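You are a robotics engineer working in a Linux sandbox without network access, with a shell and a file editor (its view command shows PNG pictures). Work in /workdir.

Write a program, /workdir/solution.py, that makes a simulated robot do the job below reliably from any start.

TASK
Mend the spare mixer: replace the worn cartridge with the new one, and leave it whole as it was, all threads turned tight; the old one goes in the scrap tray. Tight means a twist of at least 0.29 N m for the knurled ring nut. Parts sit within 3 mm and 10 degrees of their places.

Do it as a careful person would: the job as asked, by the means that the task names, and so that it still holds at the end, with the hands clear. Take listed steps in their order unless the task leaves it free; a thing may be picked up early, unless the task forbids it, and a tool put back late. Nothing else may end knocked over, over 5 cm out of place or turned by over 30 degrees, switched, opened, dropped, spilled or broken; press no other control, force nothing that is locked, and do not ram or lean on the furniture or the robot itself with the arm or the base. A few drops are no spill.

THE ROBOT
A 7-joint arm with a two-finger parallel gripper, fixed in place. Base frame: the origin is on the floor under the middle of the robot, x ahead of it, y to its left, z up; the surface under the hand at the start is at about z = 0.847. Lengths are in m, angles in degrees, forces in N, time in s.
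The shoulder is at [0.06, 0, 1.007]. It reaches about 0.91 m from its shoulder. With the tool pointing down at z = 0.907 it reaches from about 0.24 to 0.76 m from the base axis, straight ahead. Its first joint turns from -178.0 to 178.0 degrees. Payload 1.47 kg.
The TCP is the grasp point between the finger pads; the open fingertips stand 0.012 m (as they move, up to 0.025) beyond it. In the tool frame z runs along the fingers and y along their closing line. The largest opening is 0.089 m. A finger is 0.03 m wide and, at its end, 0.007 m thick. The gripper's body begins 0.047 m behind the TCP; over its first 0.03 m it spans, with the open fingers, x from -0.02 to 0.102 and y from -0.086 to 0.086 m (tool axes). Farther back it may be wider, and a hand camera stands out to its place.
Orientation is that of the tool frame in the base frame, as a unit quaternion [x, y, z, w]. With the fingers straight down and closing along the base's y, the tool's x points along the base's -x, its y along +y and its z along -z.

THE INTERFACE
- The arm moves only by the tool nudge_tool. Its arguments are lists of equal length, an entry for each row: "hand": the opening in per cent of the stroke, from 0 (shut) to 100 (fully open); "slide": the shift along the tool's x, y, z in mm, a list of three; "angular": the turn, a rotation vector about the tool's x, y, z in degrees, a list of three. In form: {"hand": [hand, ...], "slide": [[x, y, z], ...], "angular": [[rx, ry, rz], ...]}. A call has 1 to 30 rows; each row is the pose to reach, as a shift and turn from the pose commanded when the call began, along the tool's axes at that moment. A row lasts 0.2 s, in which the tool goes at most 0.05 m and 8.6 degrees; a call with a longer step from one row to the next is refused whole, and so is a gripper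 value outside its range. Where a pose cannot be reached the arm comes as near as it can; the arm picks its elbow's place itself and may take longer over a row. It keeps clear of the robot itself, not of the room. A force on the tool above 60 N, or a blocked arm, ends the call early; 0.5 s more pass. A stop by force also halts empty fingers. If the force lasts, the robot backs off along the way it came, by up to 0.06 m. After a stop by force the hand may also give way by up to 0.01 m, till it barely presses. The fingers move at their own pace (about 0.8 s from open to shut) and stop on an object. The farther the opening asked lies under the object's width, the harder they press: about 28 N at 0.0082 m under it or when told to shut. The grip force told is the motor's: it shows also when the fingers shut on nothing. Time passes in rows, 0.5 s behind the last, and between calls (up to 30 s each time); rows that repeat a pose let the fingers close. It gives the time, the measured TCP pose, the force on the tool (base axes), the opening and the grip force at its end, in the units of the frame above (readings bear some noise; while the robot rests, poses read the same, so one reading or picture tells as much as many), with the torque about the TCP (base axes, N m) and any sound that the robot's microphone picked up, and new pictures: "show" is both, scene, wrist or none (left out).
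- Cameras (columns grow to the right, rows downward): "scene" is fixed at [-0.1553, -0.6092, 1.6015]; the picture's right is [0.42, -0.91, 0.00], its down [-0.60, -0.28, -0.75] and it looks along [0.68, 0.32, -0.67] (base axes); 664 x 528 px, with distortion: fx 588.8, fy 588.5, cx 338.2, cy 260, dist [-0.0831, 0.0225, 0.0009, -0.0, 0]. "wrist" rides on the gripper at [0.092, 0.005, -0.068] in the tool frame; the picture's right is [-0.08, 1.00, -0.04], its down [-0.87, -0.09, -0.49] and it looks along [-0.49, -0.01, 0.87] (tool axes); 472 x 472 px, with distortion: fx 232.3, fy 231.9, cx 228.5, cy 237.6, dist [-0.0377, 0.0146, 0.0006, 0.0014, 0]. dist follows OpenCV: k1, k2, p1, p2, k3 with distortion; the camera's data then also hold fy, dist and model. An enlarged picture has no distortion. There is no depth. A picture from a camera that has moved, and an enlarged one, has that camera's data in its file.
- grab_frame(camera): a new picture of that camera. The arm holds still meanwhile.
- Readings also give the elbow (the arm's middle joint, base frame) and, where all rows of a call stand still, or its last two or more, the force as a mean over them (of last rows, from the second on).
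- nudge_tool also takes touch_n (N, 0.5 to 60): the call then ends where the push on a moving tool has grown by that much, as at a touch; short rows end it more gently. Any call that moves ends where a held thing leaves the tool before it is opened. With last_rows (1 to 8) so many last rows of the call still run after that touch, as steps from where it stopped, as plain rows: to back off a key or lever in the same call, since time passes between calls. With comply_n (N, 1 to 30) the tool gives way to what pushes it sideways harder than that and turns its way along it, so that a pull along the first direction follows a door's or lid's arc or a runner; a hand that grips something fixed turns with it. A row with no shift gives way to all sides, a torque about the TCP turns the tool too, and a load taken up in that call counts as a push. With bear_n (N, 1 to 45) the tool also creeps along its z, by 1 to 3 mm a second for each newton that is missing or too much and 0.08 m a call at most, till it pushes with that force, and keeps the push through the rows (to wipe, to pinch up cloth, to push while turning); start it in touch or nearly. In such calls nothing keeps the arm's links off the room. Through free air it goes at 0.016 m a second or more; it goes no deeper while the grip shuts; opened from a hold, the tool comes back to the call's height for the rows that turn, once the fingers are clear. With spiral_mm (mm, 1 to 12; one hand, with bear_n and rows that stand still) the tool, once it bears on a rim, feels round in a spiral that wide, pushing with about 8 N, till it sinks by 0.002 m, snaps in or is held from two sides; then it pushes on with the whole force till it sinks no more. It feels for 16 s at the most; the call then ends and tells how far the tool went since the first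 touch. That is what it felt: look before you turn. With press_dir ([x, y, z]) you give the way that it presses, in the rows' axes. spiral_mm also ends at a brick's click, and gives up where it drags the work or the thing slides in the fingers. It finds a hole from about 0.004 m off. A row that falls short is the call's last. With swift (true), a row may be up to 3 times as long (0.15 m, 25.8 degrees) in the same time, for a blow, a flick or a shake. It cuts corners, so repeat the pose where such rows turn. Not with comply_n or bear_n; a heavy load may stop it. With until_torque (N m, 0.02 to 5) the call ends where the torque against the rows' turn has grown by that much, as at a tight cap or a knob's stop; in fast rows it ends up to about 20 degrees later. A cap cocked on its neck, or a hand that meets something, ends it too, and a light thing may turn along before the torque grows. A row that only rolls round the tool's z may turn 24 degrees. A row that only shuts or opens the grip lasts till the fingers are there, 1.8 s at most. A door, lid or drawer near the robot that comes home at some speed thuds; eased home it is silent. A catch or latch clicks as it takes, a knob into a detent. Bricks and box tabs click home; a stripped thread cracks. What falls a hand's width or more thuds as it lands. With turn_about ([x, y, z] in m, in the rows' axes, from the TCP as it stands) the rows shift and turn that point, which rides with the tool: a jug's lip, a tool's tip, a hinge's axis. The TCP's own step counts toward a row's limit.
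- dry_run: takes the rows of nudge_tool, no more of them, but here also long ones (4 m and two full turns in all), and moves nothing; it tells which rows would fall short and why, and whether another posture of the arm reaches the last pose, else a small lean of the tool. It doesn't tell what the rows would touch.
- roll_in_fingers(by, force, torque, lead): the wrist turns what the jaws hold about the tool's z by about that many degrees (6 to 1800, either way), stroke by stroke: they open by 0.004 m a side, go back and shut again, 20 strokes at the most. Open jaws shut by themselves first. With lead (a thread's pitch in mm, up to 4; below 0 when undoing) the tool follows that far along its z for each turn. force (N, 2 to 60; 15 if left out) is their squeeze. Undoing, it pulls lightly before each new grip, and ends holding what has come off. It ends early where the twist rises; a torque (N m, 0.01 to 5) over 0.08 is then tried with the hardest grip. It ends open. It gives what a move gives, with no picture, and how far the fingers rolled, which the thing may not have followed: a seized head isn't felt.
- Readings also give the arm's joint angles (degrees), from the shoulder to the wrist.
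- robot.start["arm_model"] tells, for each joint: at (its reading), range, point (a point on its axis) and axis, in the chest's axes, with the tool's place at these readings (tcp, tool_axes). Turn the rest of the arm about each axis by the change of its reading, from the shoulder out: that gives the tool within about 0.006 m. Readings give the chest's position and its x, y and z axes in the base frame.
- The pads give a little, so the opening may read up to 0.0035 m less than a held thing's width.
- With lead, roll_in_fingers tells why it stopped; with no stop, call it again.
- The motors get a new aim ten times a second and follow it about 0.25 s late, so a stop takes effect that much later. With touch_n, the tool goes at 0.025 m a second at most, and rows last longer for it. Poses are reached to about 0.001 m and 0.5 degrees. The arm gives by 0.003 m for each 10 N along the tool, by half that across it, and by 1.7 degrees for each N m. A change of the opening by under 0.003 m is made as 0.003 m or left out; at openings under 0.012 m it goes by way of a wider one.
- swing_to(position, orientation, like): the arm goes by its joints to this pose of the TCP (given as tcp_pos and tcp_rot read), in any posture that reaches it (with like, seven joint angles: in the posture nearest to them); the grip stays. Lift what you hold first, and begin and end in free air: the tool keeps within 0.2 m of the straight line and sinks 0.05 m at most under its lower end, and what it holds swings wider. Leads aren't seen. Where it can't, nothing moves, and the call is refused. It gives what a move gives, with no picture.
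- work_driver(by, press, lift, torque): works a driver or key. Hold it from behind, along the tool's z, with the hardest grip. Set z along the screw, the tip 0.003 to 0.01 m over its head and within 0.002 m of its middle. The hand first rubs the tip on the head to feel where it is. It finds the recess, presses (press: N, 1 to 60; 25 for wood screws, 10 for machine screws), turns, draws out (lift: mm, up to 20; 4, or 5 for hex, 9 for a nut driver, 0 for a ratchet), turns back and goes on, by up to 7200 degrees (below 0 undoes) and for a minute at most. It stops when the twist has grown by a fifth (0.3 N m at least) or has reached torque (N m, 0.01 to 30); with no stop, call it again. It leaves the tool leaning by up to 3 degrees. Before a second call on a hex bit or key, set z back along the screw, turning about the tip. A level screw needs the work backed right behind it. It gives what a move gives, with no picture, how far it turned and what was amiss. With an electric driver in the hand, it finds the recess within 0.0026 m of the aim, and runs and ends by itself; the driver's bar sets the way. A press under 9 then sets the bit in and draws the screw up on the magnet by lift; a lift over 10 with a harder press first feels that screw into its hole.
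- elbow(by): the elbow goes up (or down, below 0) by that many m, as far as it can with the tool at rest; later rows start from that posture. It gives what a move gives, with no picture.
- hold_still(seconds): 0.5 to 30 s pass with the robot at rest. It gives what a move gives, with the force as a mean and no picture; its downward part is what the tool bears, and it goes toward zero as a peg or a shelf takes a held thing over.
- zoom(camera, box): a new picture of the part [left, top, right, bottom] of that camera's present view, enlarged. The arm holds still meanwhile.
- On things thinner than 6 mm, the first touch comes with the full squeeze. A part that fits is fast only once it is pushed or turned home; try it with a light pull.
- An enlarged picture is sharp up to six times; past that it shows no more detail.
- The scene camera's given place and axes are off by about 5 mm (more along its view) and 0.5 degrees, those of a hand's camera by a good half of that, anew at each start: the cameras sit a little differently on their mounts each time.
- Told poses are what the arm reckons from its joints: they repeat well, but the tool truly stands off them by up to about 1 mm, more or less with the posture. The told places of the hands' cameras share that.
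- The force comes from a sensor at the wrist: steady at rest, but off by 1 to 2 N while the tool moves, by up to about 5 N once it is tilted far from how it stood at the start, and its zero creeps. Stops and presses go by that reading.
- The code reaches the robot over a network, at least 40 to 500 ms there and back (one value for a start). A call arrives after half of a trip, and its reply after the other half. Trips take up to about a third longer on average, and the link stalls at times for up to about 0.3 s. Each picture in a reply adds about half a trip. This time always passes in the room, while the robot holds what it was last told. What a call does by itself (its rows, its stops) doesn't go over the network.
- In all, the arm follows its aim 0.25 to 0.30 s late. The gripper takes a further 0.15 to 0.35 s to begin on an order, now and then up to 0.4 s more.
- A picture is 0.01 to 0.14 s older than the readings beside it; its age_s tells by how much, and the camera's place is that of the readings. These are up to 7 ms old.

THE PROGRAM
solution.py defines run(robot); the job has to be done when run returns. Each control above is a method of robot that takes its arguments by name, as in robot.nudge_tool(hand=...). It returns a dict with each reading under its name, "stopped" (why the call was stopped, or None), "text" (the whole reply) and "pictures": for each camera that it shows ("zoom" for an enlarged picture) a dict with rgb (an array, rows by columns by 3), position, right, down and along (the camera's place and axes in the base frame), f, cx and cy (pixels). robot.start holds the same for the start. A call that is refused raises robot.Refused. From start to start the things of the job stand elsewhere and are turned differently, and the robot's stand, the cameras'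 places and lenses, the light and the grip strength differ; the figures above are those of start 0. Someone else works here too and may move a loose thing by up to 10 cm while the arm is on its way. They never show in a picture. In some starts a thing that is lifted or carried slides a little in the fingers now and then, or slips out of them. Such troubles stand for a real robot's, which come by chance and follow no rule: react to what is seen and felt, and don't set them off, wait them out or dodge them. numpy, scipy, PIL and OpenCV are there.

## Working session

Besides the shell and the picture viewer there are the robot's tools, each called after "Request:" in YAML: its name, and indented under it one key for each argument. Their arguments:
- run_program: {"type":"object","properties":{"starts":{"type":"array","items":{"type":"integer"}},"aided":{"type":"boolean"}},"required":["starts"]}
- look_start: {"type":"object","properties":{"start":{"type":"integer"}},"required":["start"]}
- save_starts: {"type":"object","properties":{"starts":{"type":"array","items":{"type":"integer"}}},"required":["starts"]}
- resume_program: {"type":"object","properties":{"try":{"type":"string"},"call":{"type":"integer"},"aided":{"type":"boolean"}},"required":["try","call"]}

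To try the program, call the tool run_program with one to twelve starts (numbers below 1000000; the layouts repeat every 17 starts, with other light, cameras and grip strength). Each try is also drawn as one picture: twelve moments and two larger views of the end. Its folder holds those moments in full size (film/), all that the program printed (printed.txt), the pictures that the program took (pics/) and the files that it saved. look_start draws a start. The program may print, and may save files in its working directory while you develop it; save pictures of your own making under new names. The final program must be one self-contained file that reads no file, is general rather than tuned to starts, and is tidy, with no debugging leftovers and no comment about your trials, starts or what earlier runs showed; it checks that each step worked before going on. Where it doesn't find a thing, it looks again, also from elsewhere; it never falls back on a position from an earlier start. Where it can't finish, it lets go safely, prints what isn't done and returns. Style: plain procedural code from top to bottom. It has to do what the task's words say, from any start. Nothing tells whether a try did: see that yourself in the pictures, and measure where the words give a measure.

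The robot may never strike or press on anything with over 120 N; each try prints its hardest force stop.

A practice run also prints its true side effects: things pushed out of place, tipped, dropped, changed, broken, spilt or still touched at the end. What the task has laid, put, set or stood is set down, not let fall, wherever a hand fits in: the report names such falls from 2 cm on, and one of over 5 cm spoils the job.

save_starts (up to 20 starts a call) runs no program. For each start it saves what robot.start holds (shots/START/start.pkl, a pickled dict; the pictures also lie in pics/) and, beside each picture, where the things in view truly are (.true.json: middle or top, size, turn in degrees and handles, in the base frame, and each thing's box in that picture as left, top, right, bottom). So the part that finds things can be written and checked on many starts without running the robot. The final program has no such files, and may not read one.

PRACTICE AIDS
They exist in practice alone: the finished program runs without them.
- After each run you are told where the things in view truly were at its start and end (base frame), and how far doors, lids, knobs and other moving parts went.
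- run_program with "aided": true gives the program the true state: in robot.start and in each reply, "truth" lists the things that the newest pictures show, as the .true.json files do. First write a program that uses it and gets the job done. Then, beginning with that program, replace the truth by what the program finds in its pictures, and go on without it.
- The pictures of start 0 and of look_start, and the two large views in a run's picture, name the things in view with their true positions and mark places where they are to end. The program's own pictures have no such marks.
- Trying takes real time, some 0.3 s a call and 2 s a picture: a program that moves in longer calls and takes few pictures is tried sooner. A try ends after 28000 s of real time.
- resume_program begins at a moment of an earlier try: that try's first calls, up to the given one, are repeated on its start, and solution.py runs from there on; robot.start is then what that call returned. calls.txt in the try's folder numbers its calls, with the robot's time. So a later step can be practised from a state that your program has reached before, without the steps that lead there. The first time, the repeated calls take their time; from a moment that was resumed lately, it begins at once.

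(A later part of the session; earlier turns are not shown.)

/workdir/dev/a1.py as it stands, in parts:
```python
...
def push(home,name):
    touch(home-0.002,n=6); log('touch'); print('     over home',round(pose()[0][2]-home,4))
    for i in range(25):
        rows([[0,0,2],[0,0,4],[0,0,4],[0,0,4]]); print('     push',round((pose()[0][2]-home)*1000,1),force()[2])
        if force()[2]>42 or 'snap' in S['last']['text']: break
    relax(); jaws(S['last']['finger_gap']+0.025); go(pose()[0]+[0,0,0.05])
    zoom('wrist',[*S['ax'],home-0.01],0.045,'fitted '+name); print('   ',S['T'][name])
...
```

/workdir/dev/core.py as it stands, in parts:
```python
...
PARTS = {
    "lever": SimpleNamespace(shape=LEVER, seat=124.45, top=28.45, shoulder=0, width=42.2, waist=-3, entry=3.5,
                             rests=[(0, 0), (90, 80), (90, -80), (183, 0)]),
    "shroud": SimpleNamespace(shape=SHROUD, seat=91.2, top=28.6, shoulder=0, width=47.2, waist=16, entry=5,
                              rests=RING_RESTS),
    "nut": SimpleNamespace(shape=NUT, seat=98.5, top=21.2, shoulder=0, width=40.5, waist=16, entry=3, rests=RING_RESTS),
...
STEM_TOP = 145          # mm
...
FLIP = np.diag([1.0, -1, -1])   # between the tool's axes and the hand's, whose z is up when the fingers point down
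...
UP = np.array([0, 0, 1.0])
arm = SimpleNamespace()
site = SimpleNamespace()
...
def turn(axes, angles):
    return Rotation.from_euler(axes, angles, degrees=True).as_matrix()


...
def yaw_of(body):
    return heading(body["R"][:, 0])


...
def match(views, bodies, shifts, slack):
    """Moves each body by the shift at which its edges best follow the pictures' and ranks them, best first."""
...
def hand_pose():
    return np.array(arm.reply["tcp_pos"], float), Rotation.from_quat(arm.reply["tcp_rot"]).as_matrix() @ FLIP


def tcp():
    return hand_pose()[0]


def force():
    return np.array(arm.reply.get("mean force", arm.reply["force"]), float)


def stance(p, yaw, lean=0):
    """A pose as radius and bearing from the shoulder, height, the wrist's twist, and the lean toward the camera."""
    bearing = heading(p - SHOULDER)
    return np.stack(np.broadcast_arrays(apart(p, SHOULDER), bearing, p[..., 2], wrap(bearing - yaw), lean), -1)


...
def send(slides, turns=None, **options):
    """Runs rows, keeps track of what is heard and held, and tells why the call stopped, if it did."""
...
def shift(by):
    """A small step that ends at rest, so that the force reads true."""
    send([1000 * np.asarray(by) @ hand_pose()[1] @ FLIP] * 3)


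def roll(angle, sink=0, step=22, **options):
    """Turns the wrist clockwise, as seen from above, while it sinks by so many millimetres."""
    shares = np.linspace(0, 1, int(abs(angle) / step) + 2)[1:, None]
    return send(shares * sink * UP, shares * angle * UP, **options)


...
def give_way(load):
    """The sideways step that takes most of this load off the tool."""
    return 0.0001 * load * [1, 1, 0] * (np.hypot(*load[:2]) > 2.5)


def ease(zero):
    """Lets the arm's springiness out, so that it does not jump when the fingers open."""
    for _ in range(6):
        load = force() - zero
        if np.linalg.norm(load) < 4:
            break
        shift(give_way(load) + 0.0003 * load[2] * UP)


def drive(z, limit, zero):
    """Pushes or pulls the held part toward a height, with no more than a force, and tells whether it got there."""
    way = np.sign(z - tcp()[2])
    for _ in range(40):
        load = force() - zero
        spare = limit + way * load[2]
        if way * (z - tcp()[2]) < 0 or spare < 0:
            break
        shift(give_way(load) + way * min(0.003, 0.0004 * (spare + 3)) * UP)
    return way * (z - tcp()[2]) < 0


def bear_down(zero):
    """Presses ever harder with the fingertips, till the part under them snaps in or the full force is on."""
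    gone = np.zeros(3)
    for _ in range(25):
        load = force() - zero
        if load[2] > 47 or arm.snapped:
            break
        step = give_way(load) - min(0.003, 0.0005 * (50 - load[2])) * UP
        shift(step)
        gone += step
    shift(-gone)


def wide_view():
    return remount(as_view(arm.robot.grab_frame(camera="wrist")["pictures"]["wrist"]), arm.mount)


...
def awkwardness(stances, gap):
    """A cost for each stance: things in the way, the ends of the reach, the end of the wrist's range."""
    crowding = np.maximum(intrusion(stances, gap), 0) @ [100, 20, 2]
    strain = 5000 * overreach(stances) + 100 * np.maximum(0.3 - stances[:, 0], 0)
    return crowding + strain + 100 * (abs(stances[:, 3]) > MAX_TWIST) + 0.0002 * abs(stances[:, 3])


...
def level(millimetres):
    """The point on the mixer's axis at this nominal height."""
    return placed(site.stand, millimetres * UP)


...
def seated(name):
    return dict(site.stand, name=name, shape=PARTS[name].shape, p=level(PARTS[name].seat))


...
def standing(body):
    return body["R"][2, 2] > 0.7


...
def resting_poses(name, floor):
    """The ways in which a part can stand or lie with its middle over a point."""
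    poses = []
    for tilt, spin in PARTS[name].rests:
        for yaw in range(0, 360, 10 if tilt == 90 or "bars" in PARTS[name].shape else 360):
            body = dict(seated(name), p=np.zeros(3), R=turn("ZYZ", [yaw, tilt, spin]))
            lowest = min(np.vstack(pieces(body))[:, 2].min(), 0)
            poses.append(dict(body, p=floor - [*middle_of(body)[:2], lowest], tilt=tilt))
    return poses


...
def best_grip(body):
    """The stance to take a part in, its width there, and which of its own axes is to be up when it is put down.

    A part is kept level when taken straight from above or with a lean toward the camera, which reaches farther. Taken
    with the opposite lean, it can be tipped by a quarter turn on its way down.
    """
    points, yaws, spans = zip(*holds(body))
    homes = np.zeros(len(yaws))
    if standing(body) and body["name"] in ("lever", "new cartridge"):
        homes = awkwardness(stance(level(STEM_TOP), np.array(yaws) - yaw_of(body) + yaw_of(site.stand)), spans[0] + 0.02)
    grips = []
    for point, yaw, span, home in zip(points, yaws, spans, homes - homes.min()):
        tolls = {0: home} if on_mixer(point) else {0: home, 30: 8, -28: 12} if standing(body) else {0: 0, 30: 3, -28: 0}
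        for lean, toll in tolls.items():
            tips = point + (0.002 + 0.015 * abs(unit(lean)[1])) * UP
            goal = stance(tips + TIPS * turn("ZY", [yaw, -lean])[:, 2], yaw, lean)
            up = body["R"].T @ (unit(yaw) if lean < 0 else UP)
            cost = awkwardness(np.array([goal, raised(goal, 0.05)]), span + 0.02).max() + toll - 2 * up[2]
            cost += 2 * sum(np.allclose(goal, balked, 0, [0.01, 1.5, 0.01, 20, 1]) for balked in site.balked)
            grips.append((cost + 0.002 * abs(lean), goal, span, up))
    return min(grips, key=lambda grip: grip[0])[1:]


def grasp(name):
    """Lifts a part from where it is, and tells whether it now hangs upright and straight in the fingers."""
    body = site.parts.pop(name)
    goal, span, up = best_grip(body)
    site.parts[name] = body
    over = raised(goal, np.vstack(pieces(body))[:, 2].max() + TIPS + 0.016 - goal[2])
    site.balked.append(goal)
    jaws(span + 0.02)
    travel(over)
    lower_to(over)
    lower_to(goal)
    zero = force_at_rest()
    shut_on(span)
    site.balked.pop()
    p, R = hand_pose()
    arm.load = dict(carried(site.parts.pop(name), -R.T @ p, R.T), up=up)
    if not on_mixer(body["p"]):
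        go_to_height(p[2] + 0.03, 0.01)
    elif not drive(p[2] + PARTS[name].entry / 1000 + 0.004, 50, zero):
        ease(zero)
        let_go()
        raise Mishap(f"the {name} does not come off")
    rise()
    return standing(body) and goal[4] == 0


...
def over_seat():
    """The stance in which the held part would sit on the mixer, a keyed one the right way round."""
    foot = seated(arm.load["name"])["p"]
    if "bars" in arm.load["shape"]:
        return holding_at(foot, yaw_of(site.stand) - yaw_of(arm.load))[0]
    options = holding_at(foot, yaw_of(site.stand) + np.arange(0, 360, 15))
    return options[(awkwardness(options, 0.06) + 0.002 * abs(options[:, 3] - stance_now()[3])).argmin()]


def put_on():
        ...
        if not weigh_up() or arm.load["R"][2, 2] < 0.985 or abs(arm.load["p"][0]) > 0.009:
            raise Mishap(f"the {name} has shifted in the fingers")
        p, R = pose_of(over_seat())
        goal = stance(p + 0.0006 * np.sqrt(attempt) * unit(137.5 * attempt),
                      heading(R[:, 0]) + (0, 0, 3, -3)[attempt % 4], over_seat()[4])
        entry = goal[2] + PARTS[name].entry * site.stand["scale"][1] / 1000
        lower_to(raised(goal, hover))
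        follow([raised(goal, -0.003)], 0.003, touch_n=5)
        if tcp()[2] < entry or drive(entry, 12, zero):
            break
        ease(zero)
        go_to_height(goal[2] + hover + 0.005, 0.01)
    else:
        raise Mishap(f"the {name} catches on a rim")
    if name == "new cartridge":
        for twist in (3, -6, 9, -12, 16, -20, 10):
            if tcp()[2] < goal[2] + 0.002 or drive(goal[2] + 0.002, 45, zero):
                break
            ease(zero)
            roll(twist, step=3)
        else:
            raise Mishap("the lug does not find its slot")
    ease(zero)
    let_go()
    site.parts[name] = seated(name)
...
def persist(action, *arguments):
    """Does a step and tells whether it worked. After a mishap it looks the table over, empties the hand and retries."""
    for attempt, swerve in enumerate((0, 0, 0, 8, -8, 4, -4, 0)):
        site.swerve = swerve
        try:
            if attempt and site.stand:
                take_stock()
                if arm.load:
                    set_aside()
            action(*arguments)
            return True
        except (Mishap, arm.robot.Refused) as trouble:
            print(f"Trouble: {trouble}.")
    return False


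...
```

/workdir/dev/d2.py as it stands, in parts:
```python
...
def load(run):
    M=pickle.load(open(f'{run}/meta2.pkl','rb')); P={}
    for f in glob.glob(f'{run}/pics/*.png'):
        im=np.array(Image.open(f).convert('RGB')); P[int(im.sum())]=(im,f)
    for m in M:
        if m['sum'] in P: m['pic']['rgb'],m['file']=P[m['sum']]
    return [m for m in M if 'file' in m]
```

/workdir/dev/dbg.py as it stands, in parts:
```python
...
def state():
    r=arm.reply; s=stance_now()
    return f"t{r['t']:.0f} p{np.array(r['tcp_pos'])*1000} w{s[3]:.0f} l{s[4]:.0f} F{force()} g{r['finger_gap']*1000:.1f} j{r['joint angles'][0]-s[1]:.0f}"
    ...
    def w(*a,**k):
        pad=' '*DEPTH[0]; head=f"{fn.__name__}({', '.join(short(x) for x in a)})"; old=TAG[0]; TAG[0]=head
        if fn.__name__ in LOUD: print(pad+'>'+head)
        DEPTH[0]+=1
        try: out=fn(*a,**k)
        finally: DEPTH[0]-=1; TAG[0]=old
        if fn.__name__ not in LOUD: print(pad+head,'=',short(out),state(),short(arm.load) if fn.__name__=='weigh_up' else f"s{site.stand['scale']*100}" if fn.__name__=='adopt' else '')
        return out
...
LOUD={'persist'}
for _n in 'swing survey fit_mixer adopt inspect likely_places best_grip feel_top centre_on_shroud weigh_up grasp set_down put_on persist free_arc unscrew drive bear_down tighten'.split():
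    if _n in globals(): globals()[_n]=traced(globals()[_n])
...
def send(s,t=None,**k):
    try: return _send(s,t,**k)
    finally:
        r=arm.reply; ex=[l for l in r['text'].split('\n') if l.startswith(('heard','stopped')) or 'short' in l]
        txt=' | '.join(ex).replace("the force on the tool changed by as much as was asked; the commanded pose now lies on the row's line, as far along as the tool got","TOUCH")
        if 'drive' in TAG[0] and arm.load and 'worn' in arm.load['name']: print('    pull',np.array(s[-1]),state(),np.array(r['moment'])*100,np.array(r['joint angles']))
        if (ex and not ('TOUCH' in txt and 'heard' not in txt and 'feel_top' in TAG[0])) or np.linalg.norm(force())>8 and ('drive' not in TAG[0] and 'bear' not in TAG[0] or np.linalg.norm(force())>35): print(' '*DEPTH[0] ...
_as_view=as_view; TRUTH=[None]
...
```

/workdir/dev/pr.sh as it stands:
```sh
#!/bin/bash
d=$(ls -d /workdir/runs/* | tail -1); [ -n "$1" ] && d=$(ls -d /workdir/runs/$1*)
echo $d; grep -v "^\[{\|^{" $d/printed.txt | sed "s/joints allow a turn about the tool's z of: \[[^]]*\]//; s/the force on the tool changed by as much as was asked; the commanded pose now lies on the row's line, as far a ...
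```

```bash
cd /workdir && python3 - <<'E'
import json,glob
for s in (0,1):
    f=glob.glob(f'shots/{s}/**/*scene*.true.json',recursive=True)
    t=json.load(open(f[0]))
    t=t if isinstance(t,list) else t.get('things',t)
    for x in t: print(str(x)[:260])
    print()
E
ls runs/015_start34; tail -c 600 runs/015_start34/calls.txt
```

```text
{'name': 'new cartridge', 'centre': [0.296, -0.338, 0.879], 'size': [0.025, 0.029, 0.064], 'yaw': 178.0, 'tilt': 0, 'foot_top_z': [0.847, 0.911], 'box': [295, 378, 313, 412]}
{'name': 'chrome shroud', 'centre': [0.491, -0.304, 0.953], 'size': [0.047, 0.047, 0.028], 'yaw': -134.0, 'tilt': 0, 'foot_top_z': [0.938, 0.967], 'box': [324, 262, 352, 287]}
{'name': 'mixer lever', 'centre': [0.471, -0.284, 0.989], 'size': [0.043, 0.1, 0.035], 'yaw': -134.0, 'tilt': 0, 'foot_top_z': [0.972, 1.007], 'box': [289, 241, 351, 270]}
{'name': 'scrap tray', 'top': [0.362, -0.493, 0.852], 'size': [0.111, 0.124], 'yaw': -146.0}
{'name': 'mini conditioner', 'centre': [0.305, -0.184, 0.894], 'size': [0.041, 0.041, 0.094], 'yaw': -132.0, 'tilt': 0, 'foot_top_z': [0.847, 0.941], 'box': [203, 322, 235, 376]}
{'name': 'plaster box', 'centre': [0.648, -0.164, 0.908], 'size': [0.101, 0.021, 0.121], 'yaw': 58.0, 'tilt': 0, 'foot_top_z': [0.847, 0.969], 'box': [288, 178, 325, 251]}

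{'name': 'new cartridge', 'centre': [0.311, -0.323, 0.863], 'size': [0.027, 0.03, 0.064], 'yaw': 138.0, 'tilt': 0, 'foot_top_z': [0.831, 0.895], 'box': [379, 332, 393, 361]}
{'name': 'chrome shroud', 'centre': [0.453, -0.4, 0.936], 'size': [0.049, 0.049, 0.029], 'yaw': -140.0, 'tilt': 0, 'foot_top_z': [0.922, 0.951], 'box': [290, 314, 318, 337]}
{'name': 'mixer lever', 'centre': [0.434, -0.377, 0.973], 'size': [0.045, 0.105, 0.035], 'yaw': -140.0, 'tilt': 0, 'foot_top_z': [0.955, 0.991], 'box': [291, 297, 347, 322]}
{'name': 'scrap tray', 'top': [0.271, -0.539, 0.835], 'size': [0.108, 0.125], 'yaw': -129.0}
{'name': 'bath salt box', 'centre': [0.132, -0.378, 0.883], 'size': [0.112, 0.021, 0.104], 'yaw': 17.0, 'tilt': 0, 'foot_top_z': [0.831, 0.935], 'box': [417, 259, 457, 325]}

calls.txt
film
film.png
map1.png
map10.png
map11.png
map12.png
map2.png
map3.png
map4.png
map5.png
map6.png
map7.png
map8.png
map9.png
meta2.pkl
pics
printed.txt
solution.py
805 1448.1 s nudge_tool
806 1449.0 s nudge_tool
807 1449.9 s nudge_tool
808 1453.0 s nudge_tool
809 1454.2 s nudge_tool
810 1455.9 s nudge_tool
811 1457.8 s nudge_tool
812 1459.1 s nudge_tool
813 1459.9 s nudge_tool
814 1460.8 s nudge_tool
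815 1462.1 s nudge_tool
816 1466.1 s nudge_tool
817 1467.4 s nudge_tool
818 1468.7 s nudge_tool
819 1470.0 s nudge_tool
820 1471.3 s nudge_tool
821 1472.2 s nudge_tool
822 1473.0 s nudge_tool
823 1473.9 s nudge_tool
824 1474.8 s nudge_tool
825 1476.5 s nudge_tool
826 1477.6 s nudge_tool
827 1479.1 s nudge_tool
828 1480.0 s nudge_tool
829 1482.5 s nudge_tool
```

```bash
cd /workdir && cp dev/core.py dev/core_v2.py && python3 - <<'E'
s=open('dev/core.py').read()
def rep(a,b,n=1):
    global s
    assert s.count(a)==n,(a,s.count(a))
    s=s.replace(a,b)
rep('''    send([1000 * np.asarray(by) @ hand_pose()[1] @ FLIP] * 3)''','''    return send([1000 * np.asarray(by) @ hand_pose()[1] @ FLIP] * 3)''')
rep('''    for _ in range(6):
        load = force() - zero
        if np.linalg.norm(load) < 4:''','''    for _ in range(12):
        load = force() - zero
        if np.linalg.norm(load) < 4:''')
i=s.index('def drive(');j=s.index('def wide_view')
s=s[:i]+'''def push(z, limit, zero):
    """Pushes down ever harder, up to a force, till the tool is at a height or a snap is heard; tells if it got there."""
    for _ in range(25):
        load = force() - zero
        if tcp()[2] < z or arm.snapped:
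            return True
        if load[2] > limit or shift(give_way(load) - min(0.003, 0.0004 * (limit + 4 - load[2])) * UP):
            break
    return False


def pull(z, zero):
    """Pulls the held part up to a height, wriggling it where the arm can pull no harder; tells if it got there."""
    for _ in range(45):
        before, load = tcp()[2], force() - zero
        if before > z:
            return True
        shift(give_way(load) + 0.003 * (load[2] > -50) * UP)
        if tcp()[2] < before + 0.001 and load[2] - 1.5 < (force() - zero)[2] < -12:
            for angle in (6, -12, 6):
                roll(angle, step=3)
    return False


'''+s[j:]
rep('''        bear_down(zero)
''','''        push(0, 46, zero)
        ease(zero)
''')
rep('''elif not drive(p[2] + PARTS[name].entry / 1000 + 0.004, 50, zero):''','''elif not pull(p[2] + PARTS[name].entry / 1000 + 0.004, zero):''')
rep('''        if tcp()[2] < entry or drive(entry, 12, zero):''','''        if push(entry, 12, zero):''')
rep('''            if tcp()[2] < goal[2] + 0.002 or drive(goal[2] + 0.002, 45, zero):''','''            if push(goal[2] + 0.002, 45, zero):''')
rep('''    if standing(body) and body["name"] in ("lever", "new cartridge"):
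        homes = awkwardness(stance(level(STEM_TOP), np.array(yaws) - yaw_of(body) + yaw_of(site.stand)), spans[0] + 0.02)
''','''    if standing(body) and body["name"] != "nut":
        seated_yaws = np.array(yaws) - yaw_of(body) + yaw_of(site.stand)
        homes = awkwardness(stance(level(STEM_TOP), seated_yaws), spans[0] + 0.02)
''')
rep('''    """The stance in which the held part would sit on the mixer, a keyed one the right way round."""
    foot = seated(arm.load["name"])["p"]
    if "bars" in arm.load["shape"]:''','''    """The stance in which the held part would sit on the mixer, turned as it was before. The nut may face any way."""
    foot = seated(arm.load["name"])["p"]
    if arm.load["name"] != "nut":''')
rep('''    """The ways in which a part can stand or lie with its middle over a point."""
    poses = []
''','''    """The ways in which a part can stand or lie with its middle over a point. A ring keeps its last known yaw."""
    poses, known = [], yaw_of(site.parts.get(name, site.stand))
''')
rep('''R=turn("ZYZ", [yaw, tilt, spin]))''','''R=turn("ZYZ", [known + yaw, tilt, spin]))''')
rep('''enumerate((0, 0, 0, 8, -8, 4, -4, 0)):''','''enumerate((0, 0, 0, 8, -8, 4, -4) * 2):''')
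open('dev/core.py','w').write(s)
d=open('dev/dbg.py').read()
d=d.replace("unscrew drive bear_down tighten","unscrew push pull tighten")
d=d.replace("""if 'drive' in TAG[0] and arm.load and 'worn' in arm.load['name']: print('    pull',np.array(s[-1]),state(),np.array(r['moment'])*100,np.array(r['joint angles']))""","""if 'pull' in TAG[0] and arm.load: print('    step',arm.load['name'][:4],'' if t is None else t[-1][2],state(),np.array(r['moment'])*100)""")
d=d.replace("""('drive' not in TAG[0] and 'bear' not in TAG[0] or np.linalg.norm(force())>35)""","""('pull' not in TAG[0] and 'push' not in TAG[0] and 'ease' not in TAG[0] or np.linalg.norm(force())>50)""")
d=d.replace("push pull tighten","push pull ease tighten")
open('dev/dbg.py','w').write(d)
E
cat dev/core.py dev/dbg.py > solution.py; python3 -c "import solution"; awk 'length>120' dev/core.py
```

```text
    """Pushes down ever harder, up to a force, till the tool is at a height or a snap is heard; tells if it got there."""
```

Request:
run_program:
  starts: [41,24,75,92,60,54]

```text
start 41: the program ran to its end; ended at 911 s after 557 calls; force stops 0; side effects: none; picture: runs/016_start41/film.png
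truly, at the start (base frame, m): new cartridge middle [0.536, -0.459, 0.683], turned -126.0 degrees; chrome shroud middle [0.623, -0.395, 0.746], turned -136.0 degrees; mixer lever middle [0.606, -0.377, 0.777], turned -136.0 degrees; scrap tray top [0.485, -0.565, 0.659], turned 127.0 degrees; soap refill bottle middle [0.423, -0.362, 0.749], turned -179.0 degrees; deodorant can middle [0.326, -0.454, 0.732], turned 18.0 degrees
truly, at the end (base frame, m): new cartridge middle [0.622, -0.394, 0.752], turned -136.0 degrees; knurled ring nut middle [0.623, -0.395, 0.744], turned -53.0 degrees; chrome shroud middle [0.623, -0.395, 0.746], turned -135.0 degrees; mixer lever middle [0.606, -0.377, 0.777], turned -136.0 degrees; worn cartridge middle [0.472, -0.55, 0.686], turned 137.0 degrees; scrap tray top [0.485, -0.565, 0.659], turned 127.0 degrees; soap refill bottle middle [0.423, -0.362, 0.749], turned -179.0 degrees; deodorant can middle [0.326, -0.454, 0.732], turned 18.0 degrees; leaflet middle [0.808, -0.607, 0.777], turned -145.0 degrees; scrap tray middle [0.485, -0.565, 0.667], turned 127.0 degrees

start 24: the program ran to its end; ended at 1335 s after 784 calls; force stops 0; side effects: none; picture: runs/016_start24/film.png
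truly, at the start (base frame, m): new cartridge middle [0.536, -0.459, 0.683], turned -126.0 degrees; chrome shroud middle [0.623, -0.395, 0.746], turned -136.0 degrees; mixer lever middle [0.606, -0.377, 0.777], turned -136.0 degrees; scrap tray top [0.485, -0.565, 0.659], turned 127.0 degrees; deodorant can middle [0.326, -0.454, 0.732], turned 18.0 degrees; toothbrush cup middle [0.503, -0.244, 0.702], turned -149.0 degrees; scrap tray middle [0.485, -0.565, 0.667], turned 127.0 degrees
truly, at the end (base frame, m): new cartridge middle [0.622, -0.394, 0.752], turned -135.0 degrees; knurled ring nut middle [0.623, -0.395, 0.744], turned 169.0 degrees; chrome shroud middle [0.623, -0.395, 0.746], turned -135.0 degrees; mixer lever middle [0.606, -0.377, 0.777], turned -136.0 degrees; worn cartridge middle [0.47, -0.548, 0.686], turned 150.0 degrees; scrap tray top [0.485, -0.565, 0.659], turned 127.0 degrees; toothbrush cup middle [0.503, -0.244, 0.702], turned -149.0 degrees; leaflet middle [0.808, -0.607, 0.777], turned -145.0 degrees; scrap tray middle [0.485, -0.565, 0.667], turned 127.0 degrees; deodorant can middle [0.326, -0.454, 0.732], turned 18.0 degrees

start 75: the program ran to its end; ended at 963 s after 601 calls; force stops 0; side effects: none; picture: runs/016_start75/film.png
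truly, at the start (base frame, m): new cartridge middle [0.536, -0.459, 0.683], turned -126.0 degrees; chrome shroud middle [0.623, -0.395, 0.746], turned -136.0 degrees; mixer lever middle [0.606, -0.377, 0.777], turned -136.0 degrees; scrap tray top [0.485, -0.565, 0.659], turned 127.0 degrees; deodorant can middle [0.326, -0.454, 0.732], turned 18.0 degrees
truly, at the end (base frame, m): new cartridge middle [0.622, -0.394, 0.752], turned -137.0 degrees; knurled ring nut middle [0.623, -0.395, 0.744], turned -51.0 degrees; chrome shroud middle [0.623, -0.395, 0.746], turned -131.0 degrees; mixer lever middle [0.606, -0.377, 0.777], turned -137.0 degrees; worn cartridge middle [0.471, -0.547, 0.686], turned 142.0 degrees; scrap tray top [0.485, -0.565, 0.659], turned 127.0 degrees; toothbrush cup middle [0.503, -0.244, 0.702], turned -149.0 degrees; deodorant can middle [0.326, -0.454, 0.732], turned 18.0 degrees

start 92: the program ran to its end; ended at 1270 s after 694 calls; force stops 0; side effects: none; picture: runs/016_start92/film.png
truly, at the start (base frame, m): new cartridge middle [0.536, -0.459, 0.683], turned -126.0 degrees; chrome shroud middle [0.623, -0.395, 0.746], turned -136.0 degrees; mixer lever middle [0.606, -0.377, 0.777], turned -136.0 degrees; scrap tray top [0.485, -0.565, 0.659], turned 127.0 degrees; soap refill bottle middle [0.456, -0.262, 0.749], turned -179.0 degrees
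truly, at the end (base frame, m): new cartridge middle [0.622, -0.394, 0.752], turned -136.0 degrees; knurled ring nut middle [0.623, -0.395, 0.744], turned -84.0 degrees; chrome shroud middle [0.623, -0.395, 0.746], turned -138.0 degrees; mixer lever middle [0.606, -0.377, 0.777], turned -136.0 degrees; worn cartridge middle [0.47, -0.548, 0.686], turned 135.0 degrees; scrap tray top [0.485, -0.566, 0.659], turned 127.0 degrees; soap refill bottle middle [0.456, -0.262, 0.749], turned -179.0 degrees; leaflet middle [0.808, -0.607, 0.777], turned -145.0 degrees; scrap tray middle [0.485, -0.566, 0.667], turned 127.0 degrees; bath salt box middle [0.311, -0.343, 0.702], turned -59.0 degrees

start 60: the program ran to its end; ended at 1205 s after 796 calls; force stops 0; side effects: none; picture: runs/016_start60/film.png
truly, at the start (base frame, m): new cartridge middle [0.477, -0.419, 0.724], turned -154.0 degrees; chrome shroud middle [0.64, -0.339, 0.787], turned -131.0 degrees; mixer lever middle [0.619, -0.322, 0.819], turned -131.0 degrees; scrap tray top [0.46, -0.557, 0.7], turned -108.0 degrees
truly, at the end (base frame, m): new cartridge middle [0.639, -0.338, 0.794], turned -131.0 degrees; knurled ring nut middle [0.64, -0.339, 0.786], turned -34.0 degrees; chrome shroud middle [0.64, -0.339, 0.787], turned -131.0 degrees; mixer lever middle [0.619, -0.322, 0.819], turned -130.0 degrees; worn cartridge middle [0.457, -0.554, 0.728], turned 150.0 degrees; scrap tray top [0.46, -0.557, 0.7], turned -108.0 degrees; leaflet middle [0.87, -0.42, 0.811], turned -123.0 degrees

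start 54: the program ran to its end; ended at 1117 s after 649 calls; force stops 0; side effects: none; picture: runs/016_start54/film.png
truly, at the start (base frame, m): new cartridge middle [0.426, 0.553, 0.753], turned 156.0 degrees; chrome shroud middle [0.297, 0.622, 0.828], turned -36.0 degrees; mixer lever middle [0.28, 0.599, 0.865], turned -36.0 degrees; scrap tray top [0.496, 0.452, 0.725], turned 80.0 degrees
truly, at the end (base frame, m): new cartridge middle [0.296, 0.621, 0.835], turned -37.0 degrees; knurled ring nut middle [0.297, 0.622, 0.826], turned 31.0 degrees; chrome shroud middle [0.297, 0.622, 0.828], turned -90.0 degrees; mixer lever middle [0.279, 0.599, 0.865], turned -37.0 degrees; worn cartridge middle [0.496, 0.451, 0.757], turned -101.0 degrees; scrap tray top [0.496, 0.452, 0.725], turned 80.0 degrees; leaflet middle [0.47, 0.824, 0.849], turned -30.0 degrees; scrap tray middle [0.496, 0.452, 0.734], turned 80.0 degrees
```

```bash
cd /workdir && cat > dev/sum.sh <<'E'
#!/bin/bash
for d in /workdir/runs/$1_*; do echo "== ${d##*/} $(tail -1 $d/calls.txt)"; grep "^Trouble\|^Not done\|Traceback\|Error" $d/printed.txt | cut -c1-150 | uniq -c;  grep "^The" $d/printed.txt | sed 's/The //; s/ is home,//; s/ mm off the former height.//; s/is tightened to //' | tr '\n' '|'; echo; done
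E
cat > dev/pull.py <<'E'
import sys,re,glob
for d in sorted(glob.glob(f'/workdir/runs/{sys.argv[1]}*')):
    print('==',d.split('/')[-1]); out=[]; z0=None
    for l in open(d+'/printed.txt'):
        m=re.match(r'\s+step (\w+)\s+(\S*) t\d+ p\[(.*?)\] w(\S+) l(\S+) F\[(.*?)\] g(\S+).*\[(.*?)\]',l)
        if m:
            z=float(m[3].split()[2]); z0=z0 or z; name=m[1]
            out.append((f"r{float(m[2]):.0f}[{float(m[8].split()[2]):.0f}]" if m[2] else '')+f"{-float(m[6].split()[2]):.0f}@{z-z0:.0f}")
        elif 'pull(' in l:
            if len(sys.argv)<3 or sys.argv[2] in name: print(name,' '.join(out),'True' in l)
            out=[]; z0=None
E
bash dev/sum.sh 016; python3 dev/pull.py 016
```

```text
== 016_start24 784 1334.7 s nudge_tool
      1 Trouble: stopped in row 5: the arm was blocked; the commanded pose is now the measured one.
      5 Trouble: the hand met something on its way.
new cartridge +0.1|nut 0.4 N m, -0.6|shroud +0.0|lever +0.1|mixer is mended.|
== 016_start41 557 911.4 s nudge_tool
new cartridge +0.6|nut 0.4 N m, -0.7|shroud +0.1|lever -0.2|mixer is mended.|
== 016_start54 649 1117.0 s nudge_tool
      1 Trouble: the part is not between the fingers.
      1 Trouble: the shroud is not where it was looked for.
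new cartridge +1.4|nut 0.4 N m, -0.2|shroud -0.1|lever +0.1|mixer is mended.|
== 016_start60 796 1204.7 s nudge_tool
new cartridge +0.1|nut 0.4 N m, +0.2|shroud +0.2|lever -0.1|mixer is mended.|
== 016_start75 601 963.0 s nudge_tool
      1 Trouble: the worn cartridge slipped out of the fingers.
new cartridge +0.4|nut 0.4 N m, -0.8|shroud +0.1|lever +0.1|mixer is mended.|
== 016_start92 694 1270.2 s nudge_tool
      1 Trouble: the close views do not show the mixer.
      1 Trouble: the mixer is not in sight.
      1 Trouble: the views are not centred on the mixer.
      1 Trouble: stopped in row 1: the held thing left the tool; the commanded pose is now the measured one.
new cartridge -0.1|nut 0.4 N m, -0.8|shroud +0.3|lever +0.0|mixer is mended.|
== 016_start24
leve 4@0 8@0 12@0 1@11 True
shro 4@0 9@0 -1@12 True
nut 1@0 1@3 1@7 True
worn 5@0 9@0 12@0 14@1 14@5 11@16 12@16 16@16 20@16 21@16 r6[13]20@17 r-12[-8]20@19 r6[8]18@19 20@19 r6[15]19@20 r-12[-10]20@22 r6[8]18@22 20@22 r6[10]19@23 r-12[-12]19@25 r6[-9]12@32 True
== 016_start41
leve 5@0 9@0 1@9 True
shro 5@0 1@6 0@9 0@12 True
nut 2@0 1@3 1@6 True
worn 5@0 9@0 13@0 16@0 19@0 19@2 18@5 18@8 14@18 18@18 19@18 r6[3]19@20 r-12[-1]0@33 r6[-1]0@33 True
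== 016_start54
leve 5@0 12@0 16@0 0@12 True
shro 4@0 1@6 1@8 1@12 True
nut 1@0 2@3 1@6 True
worn 6@0 9@3 9@6 9@9 9@12 4@18 5@18 11@18 3@26 2@29 1@32 True
== 016_start60
leve 4@0 10@0 1@11 True
shro 5@0 9@0 1@9 True
nut 1@0 1@3 2@7 True
worn 6@0 6@3 6@8 3@14 4@15 6@18 1@23 1@25 1@27 1@30 True
== 016_start75
leve 5@0 9@0 12@0 16@0 20@0 1@18 True
shro 1@0 0@3 1@6 1@9 True
nut 1@0 1@3 1@6 True
worn 4@0 8@0 12@0 14@0 17@1 21@1 20@4 21@4 5@3 9@3 12@3 16@4 20@4 22@4 22@4 r6[7]21@5 r-12[-17]14@19 r6[17]12@20 17@20 20@20 21@20 r6[0]19@22 r-12[-1]0@33 r6[-1]0@33 0@36 True
== 016_start92
leve 3@0 9@0 13@0 0@12 True
shro 4@0 0@6 0@9 0@12 True
nut 1@0 0@3 1@6 True
worn 5@0 10@0 14@2 12@22 0@22 0@24 0@26 0@29 0@32 True
shro 5@0 10@0 13@0 -0@12 True
```

```bash
cd /workdir; bash dev/pr.sh 016_start24 175 | grep -v "step \|swing\|survey\|ease(" | grep -B4 -A1 "^Trouble" | head -70
```

```text
 feel_top(worn cartridge) = 0.7796 t369 p[ 623.1 -395.   839.6] w-5 l0 F[ 0.4  0.  -0.6] g0.0 j-5 
  best_grip(<p[ 623.8 -395.   725.9] yaw134.5 tilt0.0 sc0.83>) = ([0.6884, -35.015, 0.7781, -4.4757, 0.0],0.0156,[0.0, 0.0, 1.0]) t369 p[ 623.1 -395.   839.6] w-5 l0 F[ 0.4  0
  pull(0.8081, [0.24, -0.17, -0.25]) = True t414 p[ 625.8 -395.9  810.5] w-4 l-0 F[  0.    0.1 -11.9] g7.1 j-4 
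  ! stopped in row 5: the arm was blocked; the commanded pose is now the measured one t416 p[ 619.1 -391.2  815.5] w-4 l-3 F[ 1.7 -1.2 -5.5] g6.7 j-4
Trouble: stopped in row 5: the arm was blocked; the commanded pose is now the measured one.
  weigh_up() = False t453 p[ 492.6 -420.3  742.7] w30 l0 F[ 0.4  0.3 -0.7] g6.1 j-0 <p[ -0.1   0.3 -52.2] yaw164.8 tilt0.4 sc0.83>
  ! stopped in row 6: TOUCH t455 p[ 494.1 -420.9  730. ] w30 l0 F[ 0.5 -0.2 -0.2] g6.1 j-0
Trouble: the hand met something on its way.
  weigh_up() = False t494 p[ 493.  -420.3  744.5] w30 l0 F[ 0.8 -0.3 -0.6] g6.1 j-0 <p[ -0.1   0.3 -52.2] yaw164.8 tilt0.4 sc0.83>
  ! stopped in row 6: TOUCH t496 p[ 492.8 -420.5  729.6] w30 l1 F[ 0.5 -0.2  0. ] g6.1 j-0
Trouble: the hand met something on its way.
  weigh_up() = False t535 p[ 493.7 -420.1  743.8] w30 l0 F[ 0.7 -0.1 -0.5] g6.1 j2 <p[ -0.1   0.3 -52.2] yaw164.8 tilt0.4 sc0.83>
  ! stopped in row 5: TOUCH t536 p[ 493.9 -420.   729.7] w30 l0 F[0.3 0.2 0.1] g6.1 j2
Trouble: the hand met something on its way.
  weigh_up() = False t577 p[ 462.6 -451.   744.2] w-30 l0 F[ 0.1 -0.5 -0.5] g6.1 j-3 <p[ -0.1   0.3 -52.2] yaw164.8 tilt0.4 sc0.83>
  ! stopped in row 6: TOUCH t579 p[ 463.6 -451.4  729.3] w-30 l0 F[ 0.3 -0.1  0. ] g6.1 j-3
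Trouble: the hand met something on its way.
  weigh_up() = False t617 p[ 492.1 -420.1  743.8] w30 l0 F[ 0.5  0.1 -0.6] g6.1 j1 <p[ -0.1   0.3 -52.2] yaw164.8 tilt0.4 sc0.83>
  ! stopped in row 6: TOUCH t620 p[ 492.8 -421.1  729.2] w30 l0 F[ 0.5 -0.1 -0.2] g6.1 j1
Trouble: the hand met something on its way.
  weigh_up() = True t658 p[ 492.8 -421.1  742.9] w30 l1 F[ 0.4  0.2 -0.8] g6.1 j-1 <p[ 17.6  -0.  -64.5] yaw163.8 tilt14.3 sc0.53>
```

```bash
cd /workdir && bash dev/pr.sh 016_start92 175 | grep -v "step \|swing\|ease(" | grep -B7 -A4 "^Trouble" | head -70; echo; bash dev/pr.sh 016_start60 130 | grep "free_arc\|unscrew\|tighten"
```

```text
>persist(find_mixer)
 survey() = None t27 p[ 289.9 -365.7  977.5] w140 l0 F[ 0.  -0.3 -0.1] g88.8 j8 
 fit_mixer(list, [0.6282, -0.3953, 0.6469]) = <p[ 620.7 -393.5  652.4] yaw134.9 tilt0.0 sc0.60> t27 p[ 289.9 -365.7  977.5] w140 l0 F[ 0.  -0.3 -0.1] g88.8 j8 
 fit_mixer(list, [0.6032, -0.4853, 0.5269]) = <p[ 637.  -536.1  535.7] yaw43.3 tilt0.0 sc0.24> t27 p[ 289.9 -365.7  977.5] w140 l0 F[ 0.  -0.3 -0.1] g88.8 j8 
 fit_mixer(list, [0.5932, 0.1497, 0.7069]) = <p[539.2 100.9 646.6] yaw44.9 tilt0.0 sc0.13> t27 p[ 289.9 -365.7  977.5] w140 l0 F[ 0.  -0.3 -0.1] g88.8 j8 
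 fit_mixer(list, [0.6432, -0.2953, 0.7669]) = <p[ 619.9 -360.3  724.5] yaw45.2 tilt0.0 sc0.28> t27 p[ 289.9 -365.7  977.5] w140 l0 F[ 0.  -0.3 -0.1] g88.8 j8 
 adopt(<p[ 620.7 -393.5  652.4] yaw134.9 tilt0.0 sc0.60>, [0.0009, 0.0023, 0.0064, 0.0031, -0.0031, -0.0039]) = None t27 p[ 289.9 -365.7  977.5] w140 l0 F[ 0.  -0.3 -0.1] g88.
Trouble: the close views do not show the mixer.
 survey() = None t99 p[ 290.4 -366.4  976.8] w140 l-0 F[ 0.1  0.2 -0.3] g88.8 j9 
 survey() = None t130 p[ 134.5 -381.1  976. ] w140 l-0 F[-0.2  0.1  0.1] g88.8 j-9 
 fit_mixer(list, [0.6232, -0.3753, 0.6469]) = <p[ 622.1 -393.1  661. ] yaw135.4 tilt0.0 sc0.37> t130 p[ 134.5 -381.1  976. ] w140 l-0 F[-0.2  0.1  0.1] g88.8 j-9 
 fit_mixer(list, [0.6032, -0.4703, 0.4819]) = <p[ 641.7 -457.2  489.4] yaw-137.5 tilt0.0 sc0.29> t130 p[ 134.5 -381.1  976. ] w140 l-0 F[-0.2  0.1  0.1] g88.8 j-9 
 fit_mixer(list, [0.0382, -0.3903, 0.6919]) = <p[  56.4 -406.6  644.9] yaw135.1 tilt0.0 sc0.22> t130 p[ 134.5 -381.1  976. ] w140 l-0 F[-0.2  0.1  0.1] g88.8 j-9 
 fit_mixer(list, [0.6932, -0.2803, 0.4819]) = <p[ 661.  -298.8  491.7] yaw-146.7 tilt0.0 sc0.22> t130 p[ 134.5 -381.1  976. ] w140 l-0 F[-0.2  0.1  0.1] g88.8 j-9 
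Trouble: the mixer is not in sight.
 survey() = None t194 p[ 314.4 -292.6  976.4] w140 l-0 F[0.1 0.1 0.2] g88.8 j-10 
 fit_mixer(list, [0.6292, -0.3894, 0.6469]) = <p[ 623.3 -395.2  654.1] yaw134.2 tilt0.0 sc0.80> t194 p[ 314.4 -292.6  976.4] w140 l-0 F[0.1 0.1 0.2] g88.8 j-10 
 fit_mixer(list, [0.4442, -0.0044, 0.7069]) = <p[492.2  27.8 651.5] yaw134.8 tilt0.0 sc0.24> t194 p[ 314.4 -292.6  976.4] w140 l-0 F[0.1 0.1 0.2] g88.8 j-10 
 fit_mixer(list, [0.6192, 0.1806, 0.6919]) = <p[556.4 133.5 626.3] yaw44.6 tilt0.0 sc0.16> t194 p[ 314.4 -292.6  976.4] w140 l-0 F[0.1 0.1 0.2] g88.8 j-10 
Trouble: the views are not centred on the mixer.
 survey() = None t249 p[ 347.3 -330.5  977. ] w140 l0 F[ 0.1  0.3 -0.1] g88.8 j18 
 fit_mixer(list, [0.6333, -0.3952, 0.6391]) = <p[ 623.9 -395.5  652.2] yaw134.4 tilt0.0 sc0.79> t249 p[ 347.3 -330.5  977. ] w140 l0 F[ 0.1  0.3 -0.1] g88.8 j18 
 fit_mixer(list, [0.4483, -0.0152, 0.6691]) = <p[396.7 -67.4 642.8] yaw134.6 tilt0.0 sc0.18> t249 p[ 347.3 -330.5  977. ] w140 l0 F[ 0.1  0.3 -0.1] g88.8 j18 
 fit_mixer(list, [0.4433, 0.0898, 0.5491]) = <p[487.3  69.8 622.3] yaw44.7 tilt0.0 sc0.16> t249 p[ 347.3 -330.5  977. ] w140 l0 F[ 0.1  0.3 -0.1] g88.8 j18 
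--
  weigh_up() = True t1022 p[ 624.3 -394.5  826.3] w26 l0 F[ 0.2  0.6 -0.3] g41.3 j2 <p[  0.4  -0.  -26.8] yaw-165.4 tilt0.2 sc0.98>
  ! stopped in row 20: TOUCH t1032 p[ 623.6 -394.7  761.8] w25 l0 F[-0.3  0.5  0.6] g41.3 j2
  push(0.7649, 12, [0.21, 0.63, -0.26]) = True t1032 p[ 623.6 -394.7  761.8] w25 l0 F[-0.3  0.5  0.6] g41.3 j2 
 put_on() = None t1034 p[ 623.6 -394.6  761.8] w25 l0 F[-0.1  0.3 -0.3] g61.1 j2 
   ! heard: snap t1060 p[ 623.3 -395.5  780.3] w-5 l1 F[-7.7  5.8 30.7] g36.0 j-1
  push(0, 46, [0.37, 0.44, 0.03]) = True t1060 p[ 623.3 -395.5  780.3] w-5 l1 F[-7.7  5.8 30.7] g36.0 j-1 
  ! stopped in row 1: the held thing left the tool; the commanded pose is now the measured one t1069 p[ 622.2 -394.9  785. ] w-5 l-0 F[0.1 0.4 0.2] g22.8 j-0
Trouble: stopped in row 1: the held thing left the tool; the commanded pose is now the measured one.
 survey() = None t1098 p[ 297.7 -366.8  975.7] w140 l-0 F[ 0.1  0.5 -0.2] g22.8 j16 
 feel_top(shroud) = 0.7586 t1120 p[ 624.2 -395.   818. ] w-4 l-0 F[ 0.3  0.5 -0.1] g22.8 j-3 
  best_grip(<p[ 623.3 -395.1  734.8] yaw134.5 tilt0.0 sc0.83>) = ([0.688, -35.0458, 0.7613, -4.5125, 0.0],0.0406,[0.0, 0.0, 1.0]) t1120 p[ 624.2 -395.   818. ] w-4 l-0 F[ 0.3 
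   ! heard: pop t1141 p[ 624.2 -395.5  774. ] w-5 l0 F[-1.8  1.6  0. ] g40.9 j-3

  free_arc() = (-120,-40) t255 p[ 640.  -339.2  853.9] w-49 l0 F[ 0.1  0.3 -0.6] g23.6 j-20 
 unscrew() = None t510 p[ 640.8 -339.   873.7] w-120 l0 F[ 0.  -0.3 -0.8] g52.0 j-24 
  free_arc() = (-120,-40) t781 p[ 639.9 -339.5  808.2] w-79 l-0 F[ 0.4 -0.4 -0.1] g58.8 j-14 
 tighten() = 0.4000 t1001 p[ 640.5 -339.4  802.4] w-63 l-0 F[ 0.7 -0.1 -0.5] g57.6 j-10 
The nut is tightened to 0.4 N m, +0.2 mm off the former height.
```

```bash
cd /workdir && for d in runs/01[356]_*; do echo "${d##*/} $(grep 'heard: snap' $d/printed.txt | sed 's/.*F\[\([^]]*\)\] \(g[0-9.]*\).*/\1 \2/' | awk '{printf "%s N %s | ", $3, $4}')"; done; sed -n 1,40p dev/d2.py; bash dev/pr.sh 016_start54 175 | grep -v "step \|swing\|ease(" | grep -B7 "^The new"
```

```text
013_start24 
013_start31 19.9 N g24.9 | 42.2 N g0.0 | 
013_start32 
013_start33 
013_start35 30.7 N g19.2 | 39.1 N g0.0 | 
013_start36 21.7 N g22.9 | 22.7 N g0.0 | 
013_start37 19.4 N g26.0 | 32.2 N g0.0 | 
013_start39 14.1 N g26.9 | 20.9 N g0.0 | 
013_start40 32.6 N g23.5 | 23.6 N g0.0 | 
013_start42 28.1 N g24.0 | 37.8 N g0.0 | 
013_start43 39.7 N g23.2 | 39.1 N g0.0 | 
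013_start44 39.9 N g23.5 | 28. N g0.0 | 
015_start24 23.2 N g18.1 | 33. N g0.0 | 
015_start31 19.8 N g24.9 | 40.8 N g0.0 | 
015_start32 38.9 N g23.2 | 14.6 N g0.0 | 
015_start33 32.2 N g22.0 | 33.3 N g0.0 | 
015_start34 12.1 N g24.8 | 12.4 N g0.0 | 
015_start38 8.6 N g27.3 | 32.1 N g0.0 | 
015_start40 27.2 N g24.1 | 23. N g0.0 | 
015_start41 14.9 N g22.4 | 10.4 N g0.0 | 
015_start45 -0.8 N g48.3 | 36.7 N g0.0 | 
015_start46 38.9 N g25.6 | 15.6 N g0.0 | 
015_start47 28.4 N g22.4 | 26.4 N g0.0 | 
015_start58 17.7 N g15.6 | 34.6 N g0.0 | 
016_start24 27. N g23.1 | 33.5 N g0.0 | 
016_start41 14.7 N g22.7 | 10.8 N g0.0 | 
016_start54 17.3 N g26.4 | 34.2 N g0.0 | 
016_start60 33.5 N g22.8 | 30.3 N g0.0 | 
016_start75 -2.1 N g41.2 | 33.6 N g0.0 | 
016_start92 30.7 N g36.0 | 28.6 N g18.8 | 25.1 N g0.0 | 
import pickle,glob,numpy as np
from PIL import Image
def load(run):
    M=pickle.load(open(f'{run}/meta2.pkl','rb')); P={}
    for f in glob.glob(f'{run}/pics/*.png'):
        im=np.array(Image.open(f).convert('RGB')); P[int(im.sum())]=(im,f)
    for m in M:
        if m['sum'] in P: m['pic']['rgb'],m['file']=P[m['sum']]
    return [m for m in M if 'file' in m]
  ! stopped in row 10: TOUCH t584 p[293.1 626.4 879.6] w-59 l-5 F[ 1.2 -0.8 -4.3] g18.4 j-9
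  push(0.8899, 12, [-0.1, 0.54, -0.85]) = True t584 p[293.1 626.4 879.6] w-59 l-5 F[ 1.2 -0.8 -4.3] g18.4 j-9 
  push(0.8655, 45, [-0.1, 0.54, -0.85]) = True t597 p[294.3 624.7 861.9] w-59 l-4 F[ 1.3 -3.   8.1] g18.4 j-10 
 put_on() = None t601 p[293.1 622.1 856.3] w-59 l-4 F[0.4 0.8 0.3] g37.9 j-9 
   ! stopped in row 3: the arm was blocked; the commanded pose is now the measured one t634 p[296.5 621.6 892.4] w-44 l2 F[-3.2 -7.3 46. ] g0.0 j-12
  push(0, 46, [-0.19, 0.28, -0.8]) = False t634 p[296.5 621.6 892.4] w-44 l2 F[-3.2 -7.3 46. ] g0.0 j-12 
 feel_top(new cartridge) = 0.8689 t640 p[296.5 621.1 926.2] w-45 l-0 F[-0.2  0.  -0.7] g0.0 j-11 
The new cartridge is home, +1.4 mm off the former height.
```

```bash
cd /workdir && for r in 015_start45 016_start75; do bash dev/pr.sh $r 175 | grep -v "step \|swing" | grep -B9 "^The shroud"; done
```

```text
The nut is tightened to 0.4 N m, -0.1 mm off the former height.
>persist(refit, shroud)
 inspect(shroud, [0.7034, -0.0879, 0.8287]) = <p[703.3 -88.  815. ] yaw-0.4 tilt0.0 sc0.91> t751 p[706.5 -89.3 927.1] w-8 l-0 F[-0.3 -0.1 -0.3] g69.2 j-3 
  best_grip(<p[703.3 -88.  815. ] yaw-0.4 tilt0.0 sc0.91>) = ([0.6493, -7.7859, 0.8415, -7.3808, 0.0],0.0482,[0.0, 0.0, 1.0]) t751 p[706.5 -89.3 927.1] w-8 l-0 F[-0.3 -0.1 -0.
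 grasp(shroud) = True t772 p[703.1 -88.  928. ] w-8 l0 F[-0.2 -0.3 -0.3] g48.3 j-3 
  weigh_up() = True t778 p[ 577.6 -228.1 1011.3] w-4 l0 F[-0.2 -0.3 -0.2] g48.3 j1 <p[  0.8   0.1 -27. ] yaw-0.3 tilt0.4 sc0.91>
  ! heard: snap | stopped in row 23: TOUCH t786 p[ 577.8 -227.9  935.3] w-5 l1 F[-0.6  0.9 -0.8] g48.3 j1
 put_on() = None t788 p[ 577.  -228.7  936.4] w-5 l1 F[-0.2  0.  -0.4] g68.8 j1 
 feel_top(shroud) = 0.9375 t805 p[ 578.6 -228.3  996.6] w25 l0 F[-0.2 -0.4  0. ] g26.0 j5 
The shroud is home, +0.2 mm off the former height.
 inspect(shroud, [0.6889, -0.1504, 0.6694]) = <p[ 688.8 -150.5  656.9] yaw55.9 tilt0.0 sc0.95> t836 p[ 689.7 -153.6  767.5] w2 l-0 F[-0.9  0.5 -1.1] g69.9 j1 
  best_grip(<p[ 688.8 -150.5  656.9] yaw55.9 tilt0.0 sc0.95>) = ([0.6466, -13.4622, 0.6834, 95.5982, 0.0],0.0406,[0.0, 0.0, 1.0]) t836 p[ 689.7 -153.6  767.5] w2 l-0 F[-0.9  0
 grasp(shroud) = True t854 p[ 689.  -149.5  757.4] w95 l-0 F[-1.3  0.4 -1.1] g41.2 j14 
  weigh_up() = True t859 p[ 621.6 -395.8  826.3] w-4 l0 F[-1.4  0.3 -1.1] g41.2 j4 <p[  0.    0.  -25.7] yaw164.7 tilt0.1 sc0.95>
  ! heard: snap | stopped in row 19: TOUCH t866 p[ 623.6 -395.2  760.6] w-5 l0 F[-0.6 -0.1 -2.1] g41.2 j4
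  push(0.7642, 12, [-1.38, 0.31, -1.07]) = True t866 p[ 623.6 -395.2  760.6] w-5 l0 F[-0.6 -0.1 -2.1] g41.2 j4 
  ease([-1.38, 0.31, -1.07]) = None t866 p[ 623.6 -395.2  760.6] w-5 l0 F[-0.6 -0.1 -2.1] g41.2 j4 
 put_on() = None t868 p[ 622.8 -394.9  761.6] w-5 l0 F[-1.1  0.1 -1.8] g61.2 j4 
 feel_top(shroud) = 0.7587 t882 p[ 623.1 -395.8  817.1] w-5 l-0 F[-1.5  0.6 -1. ] g22.1 j4 
The shroud is home, +0.1 mm off the former height.
```

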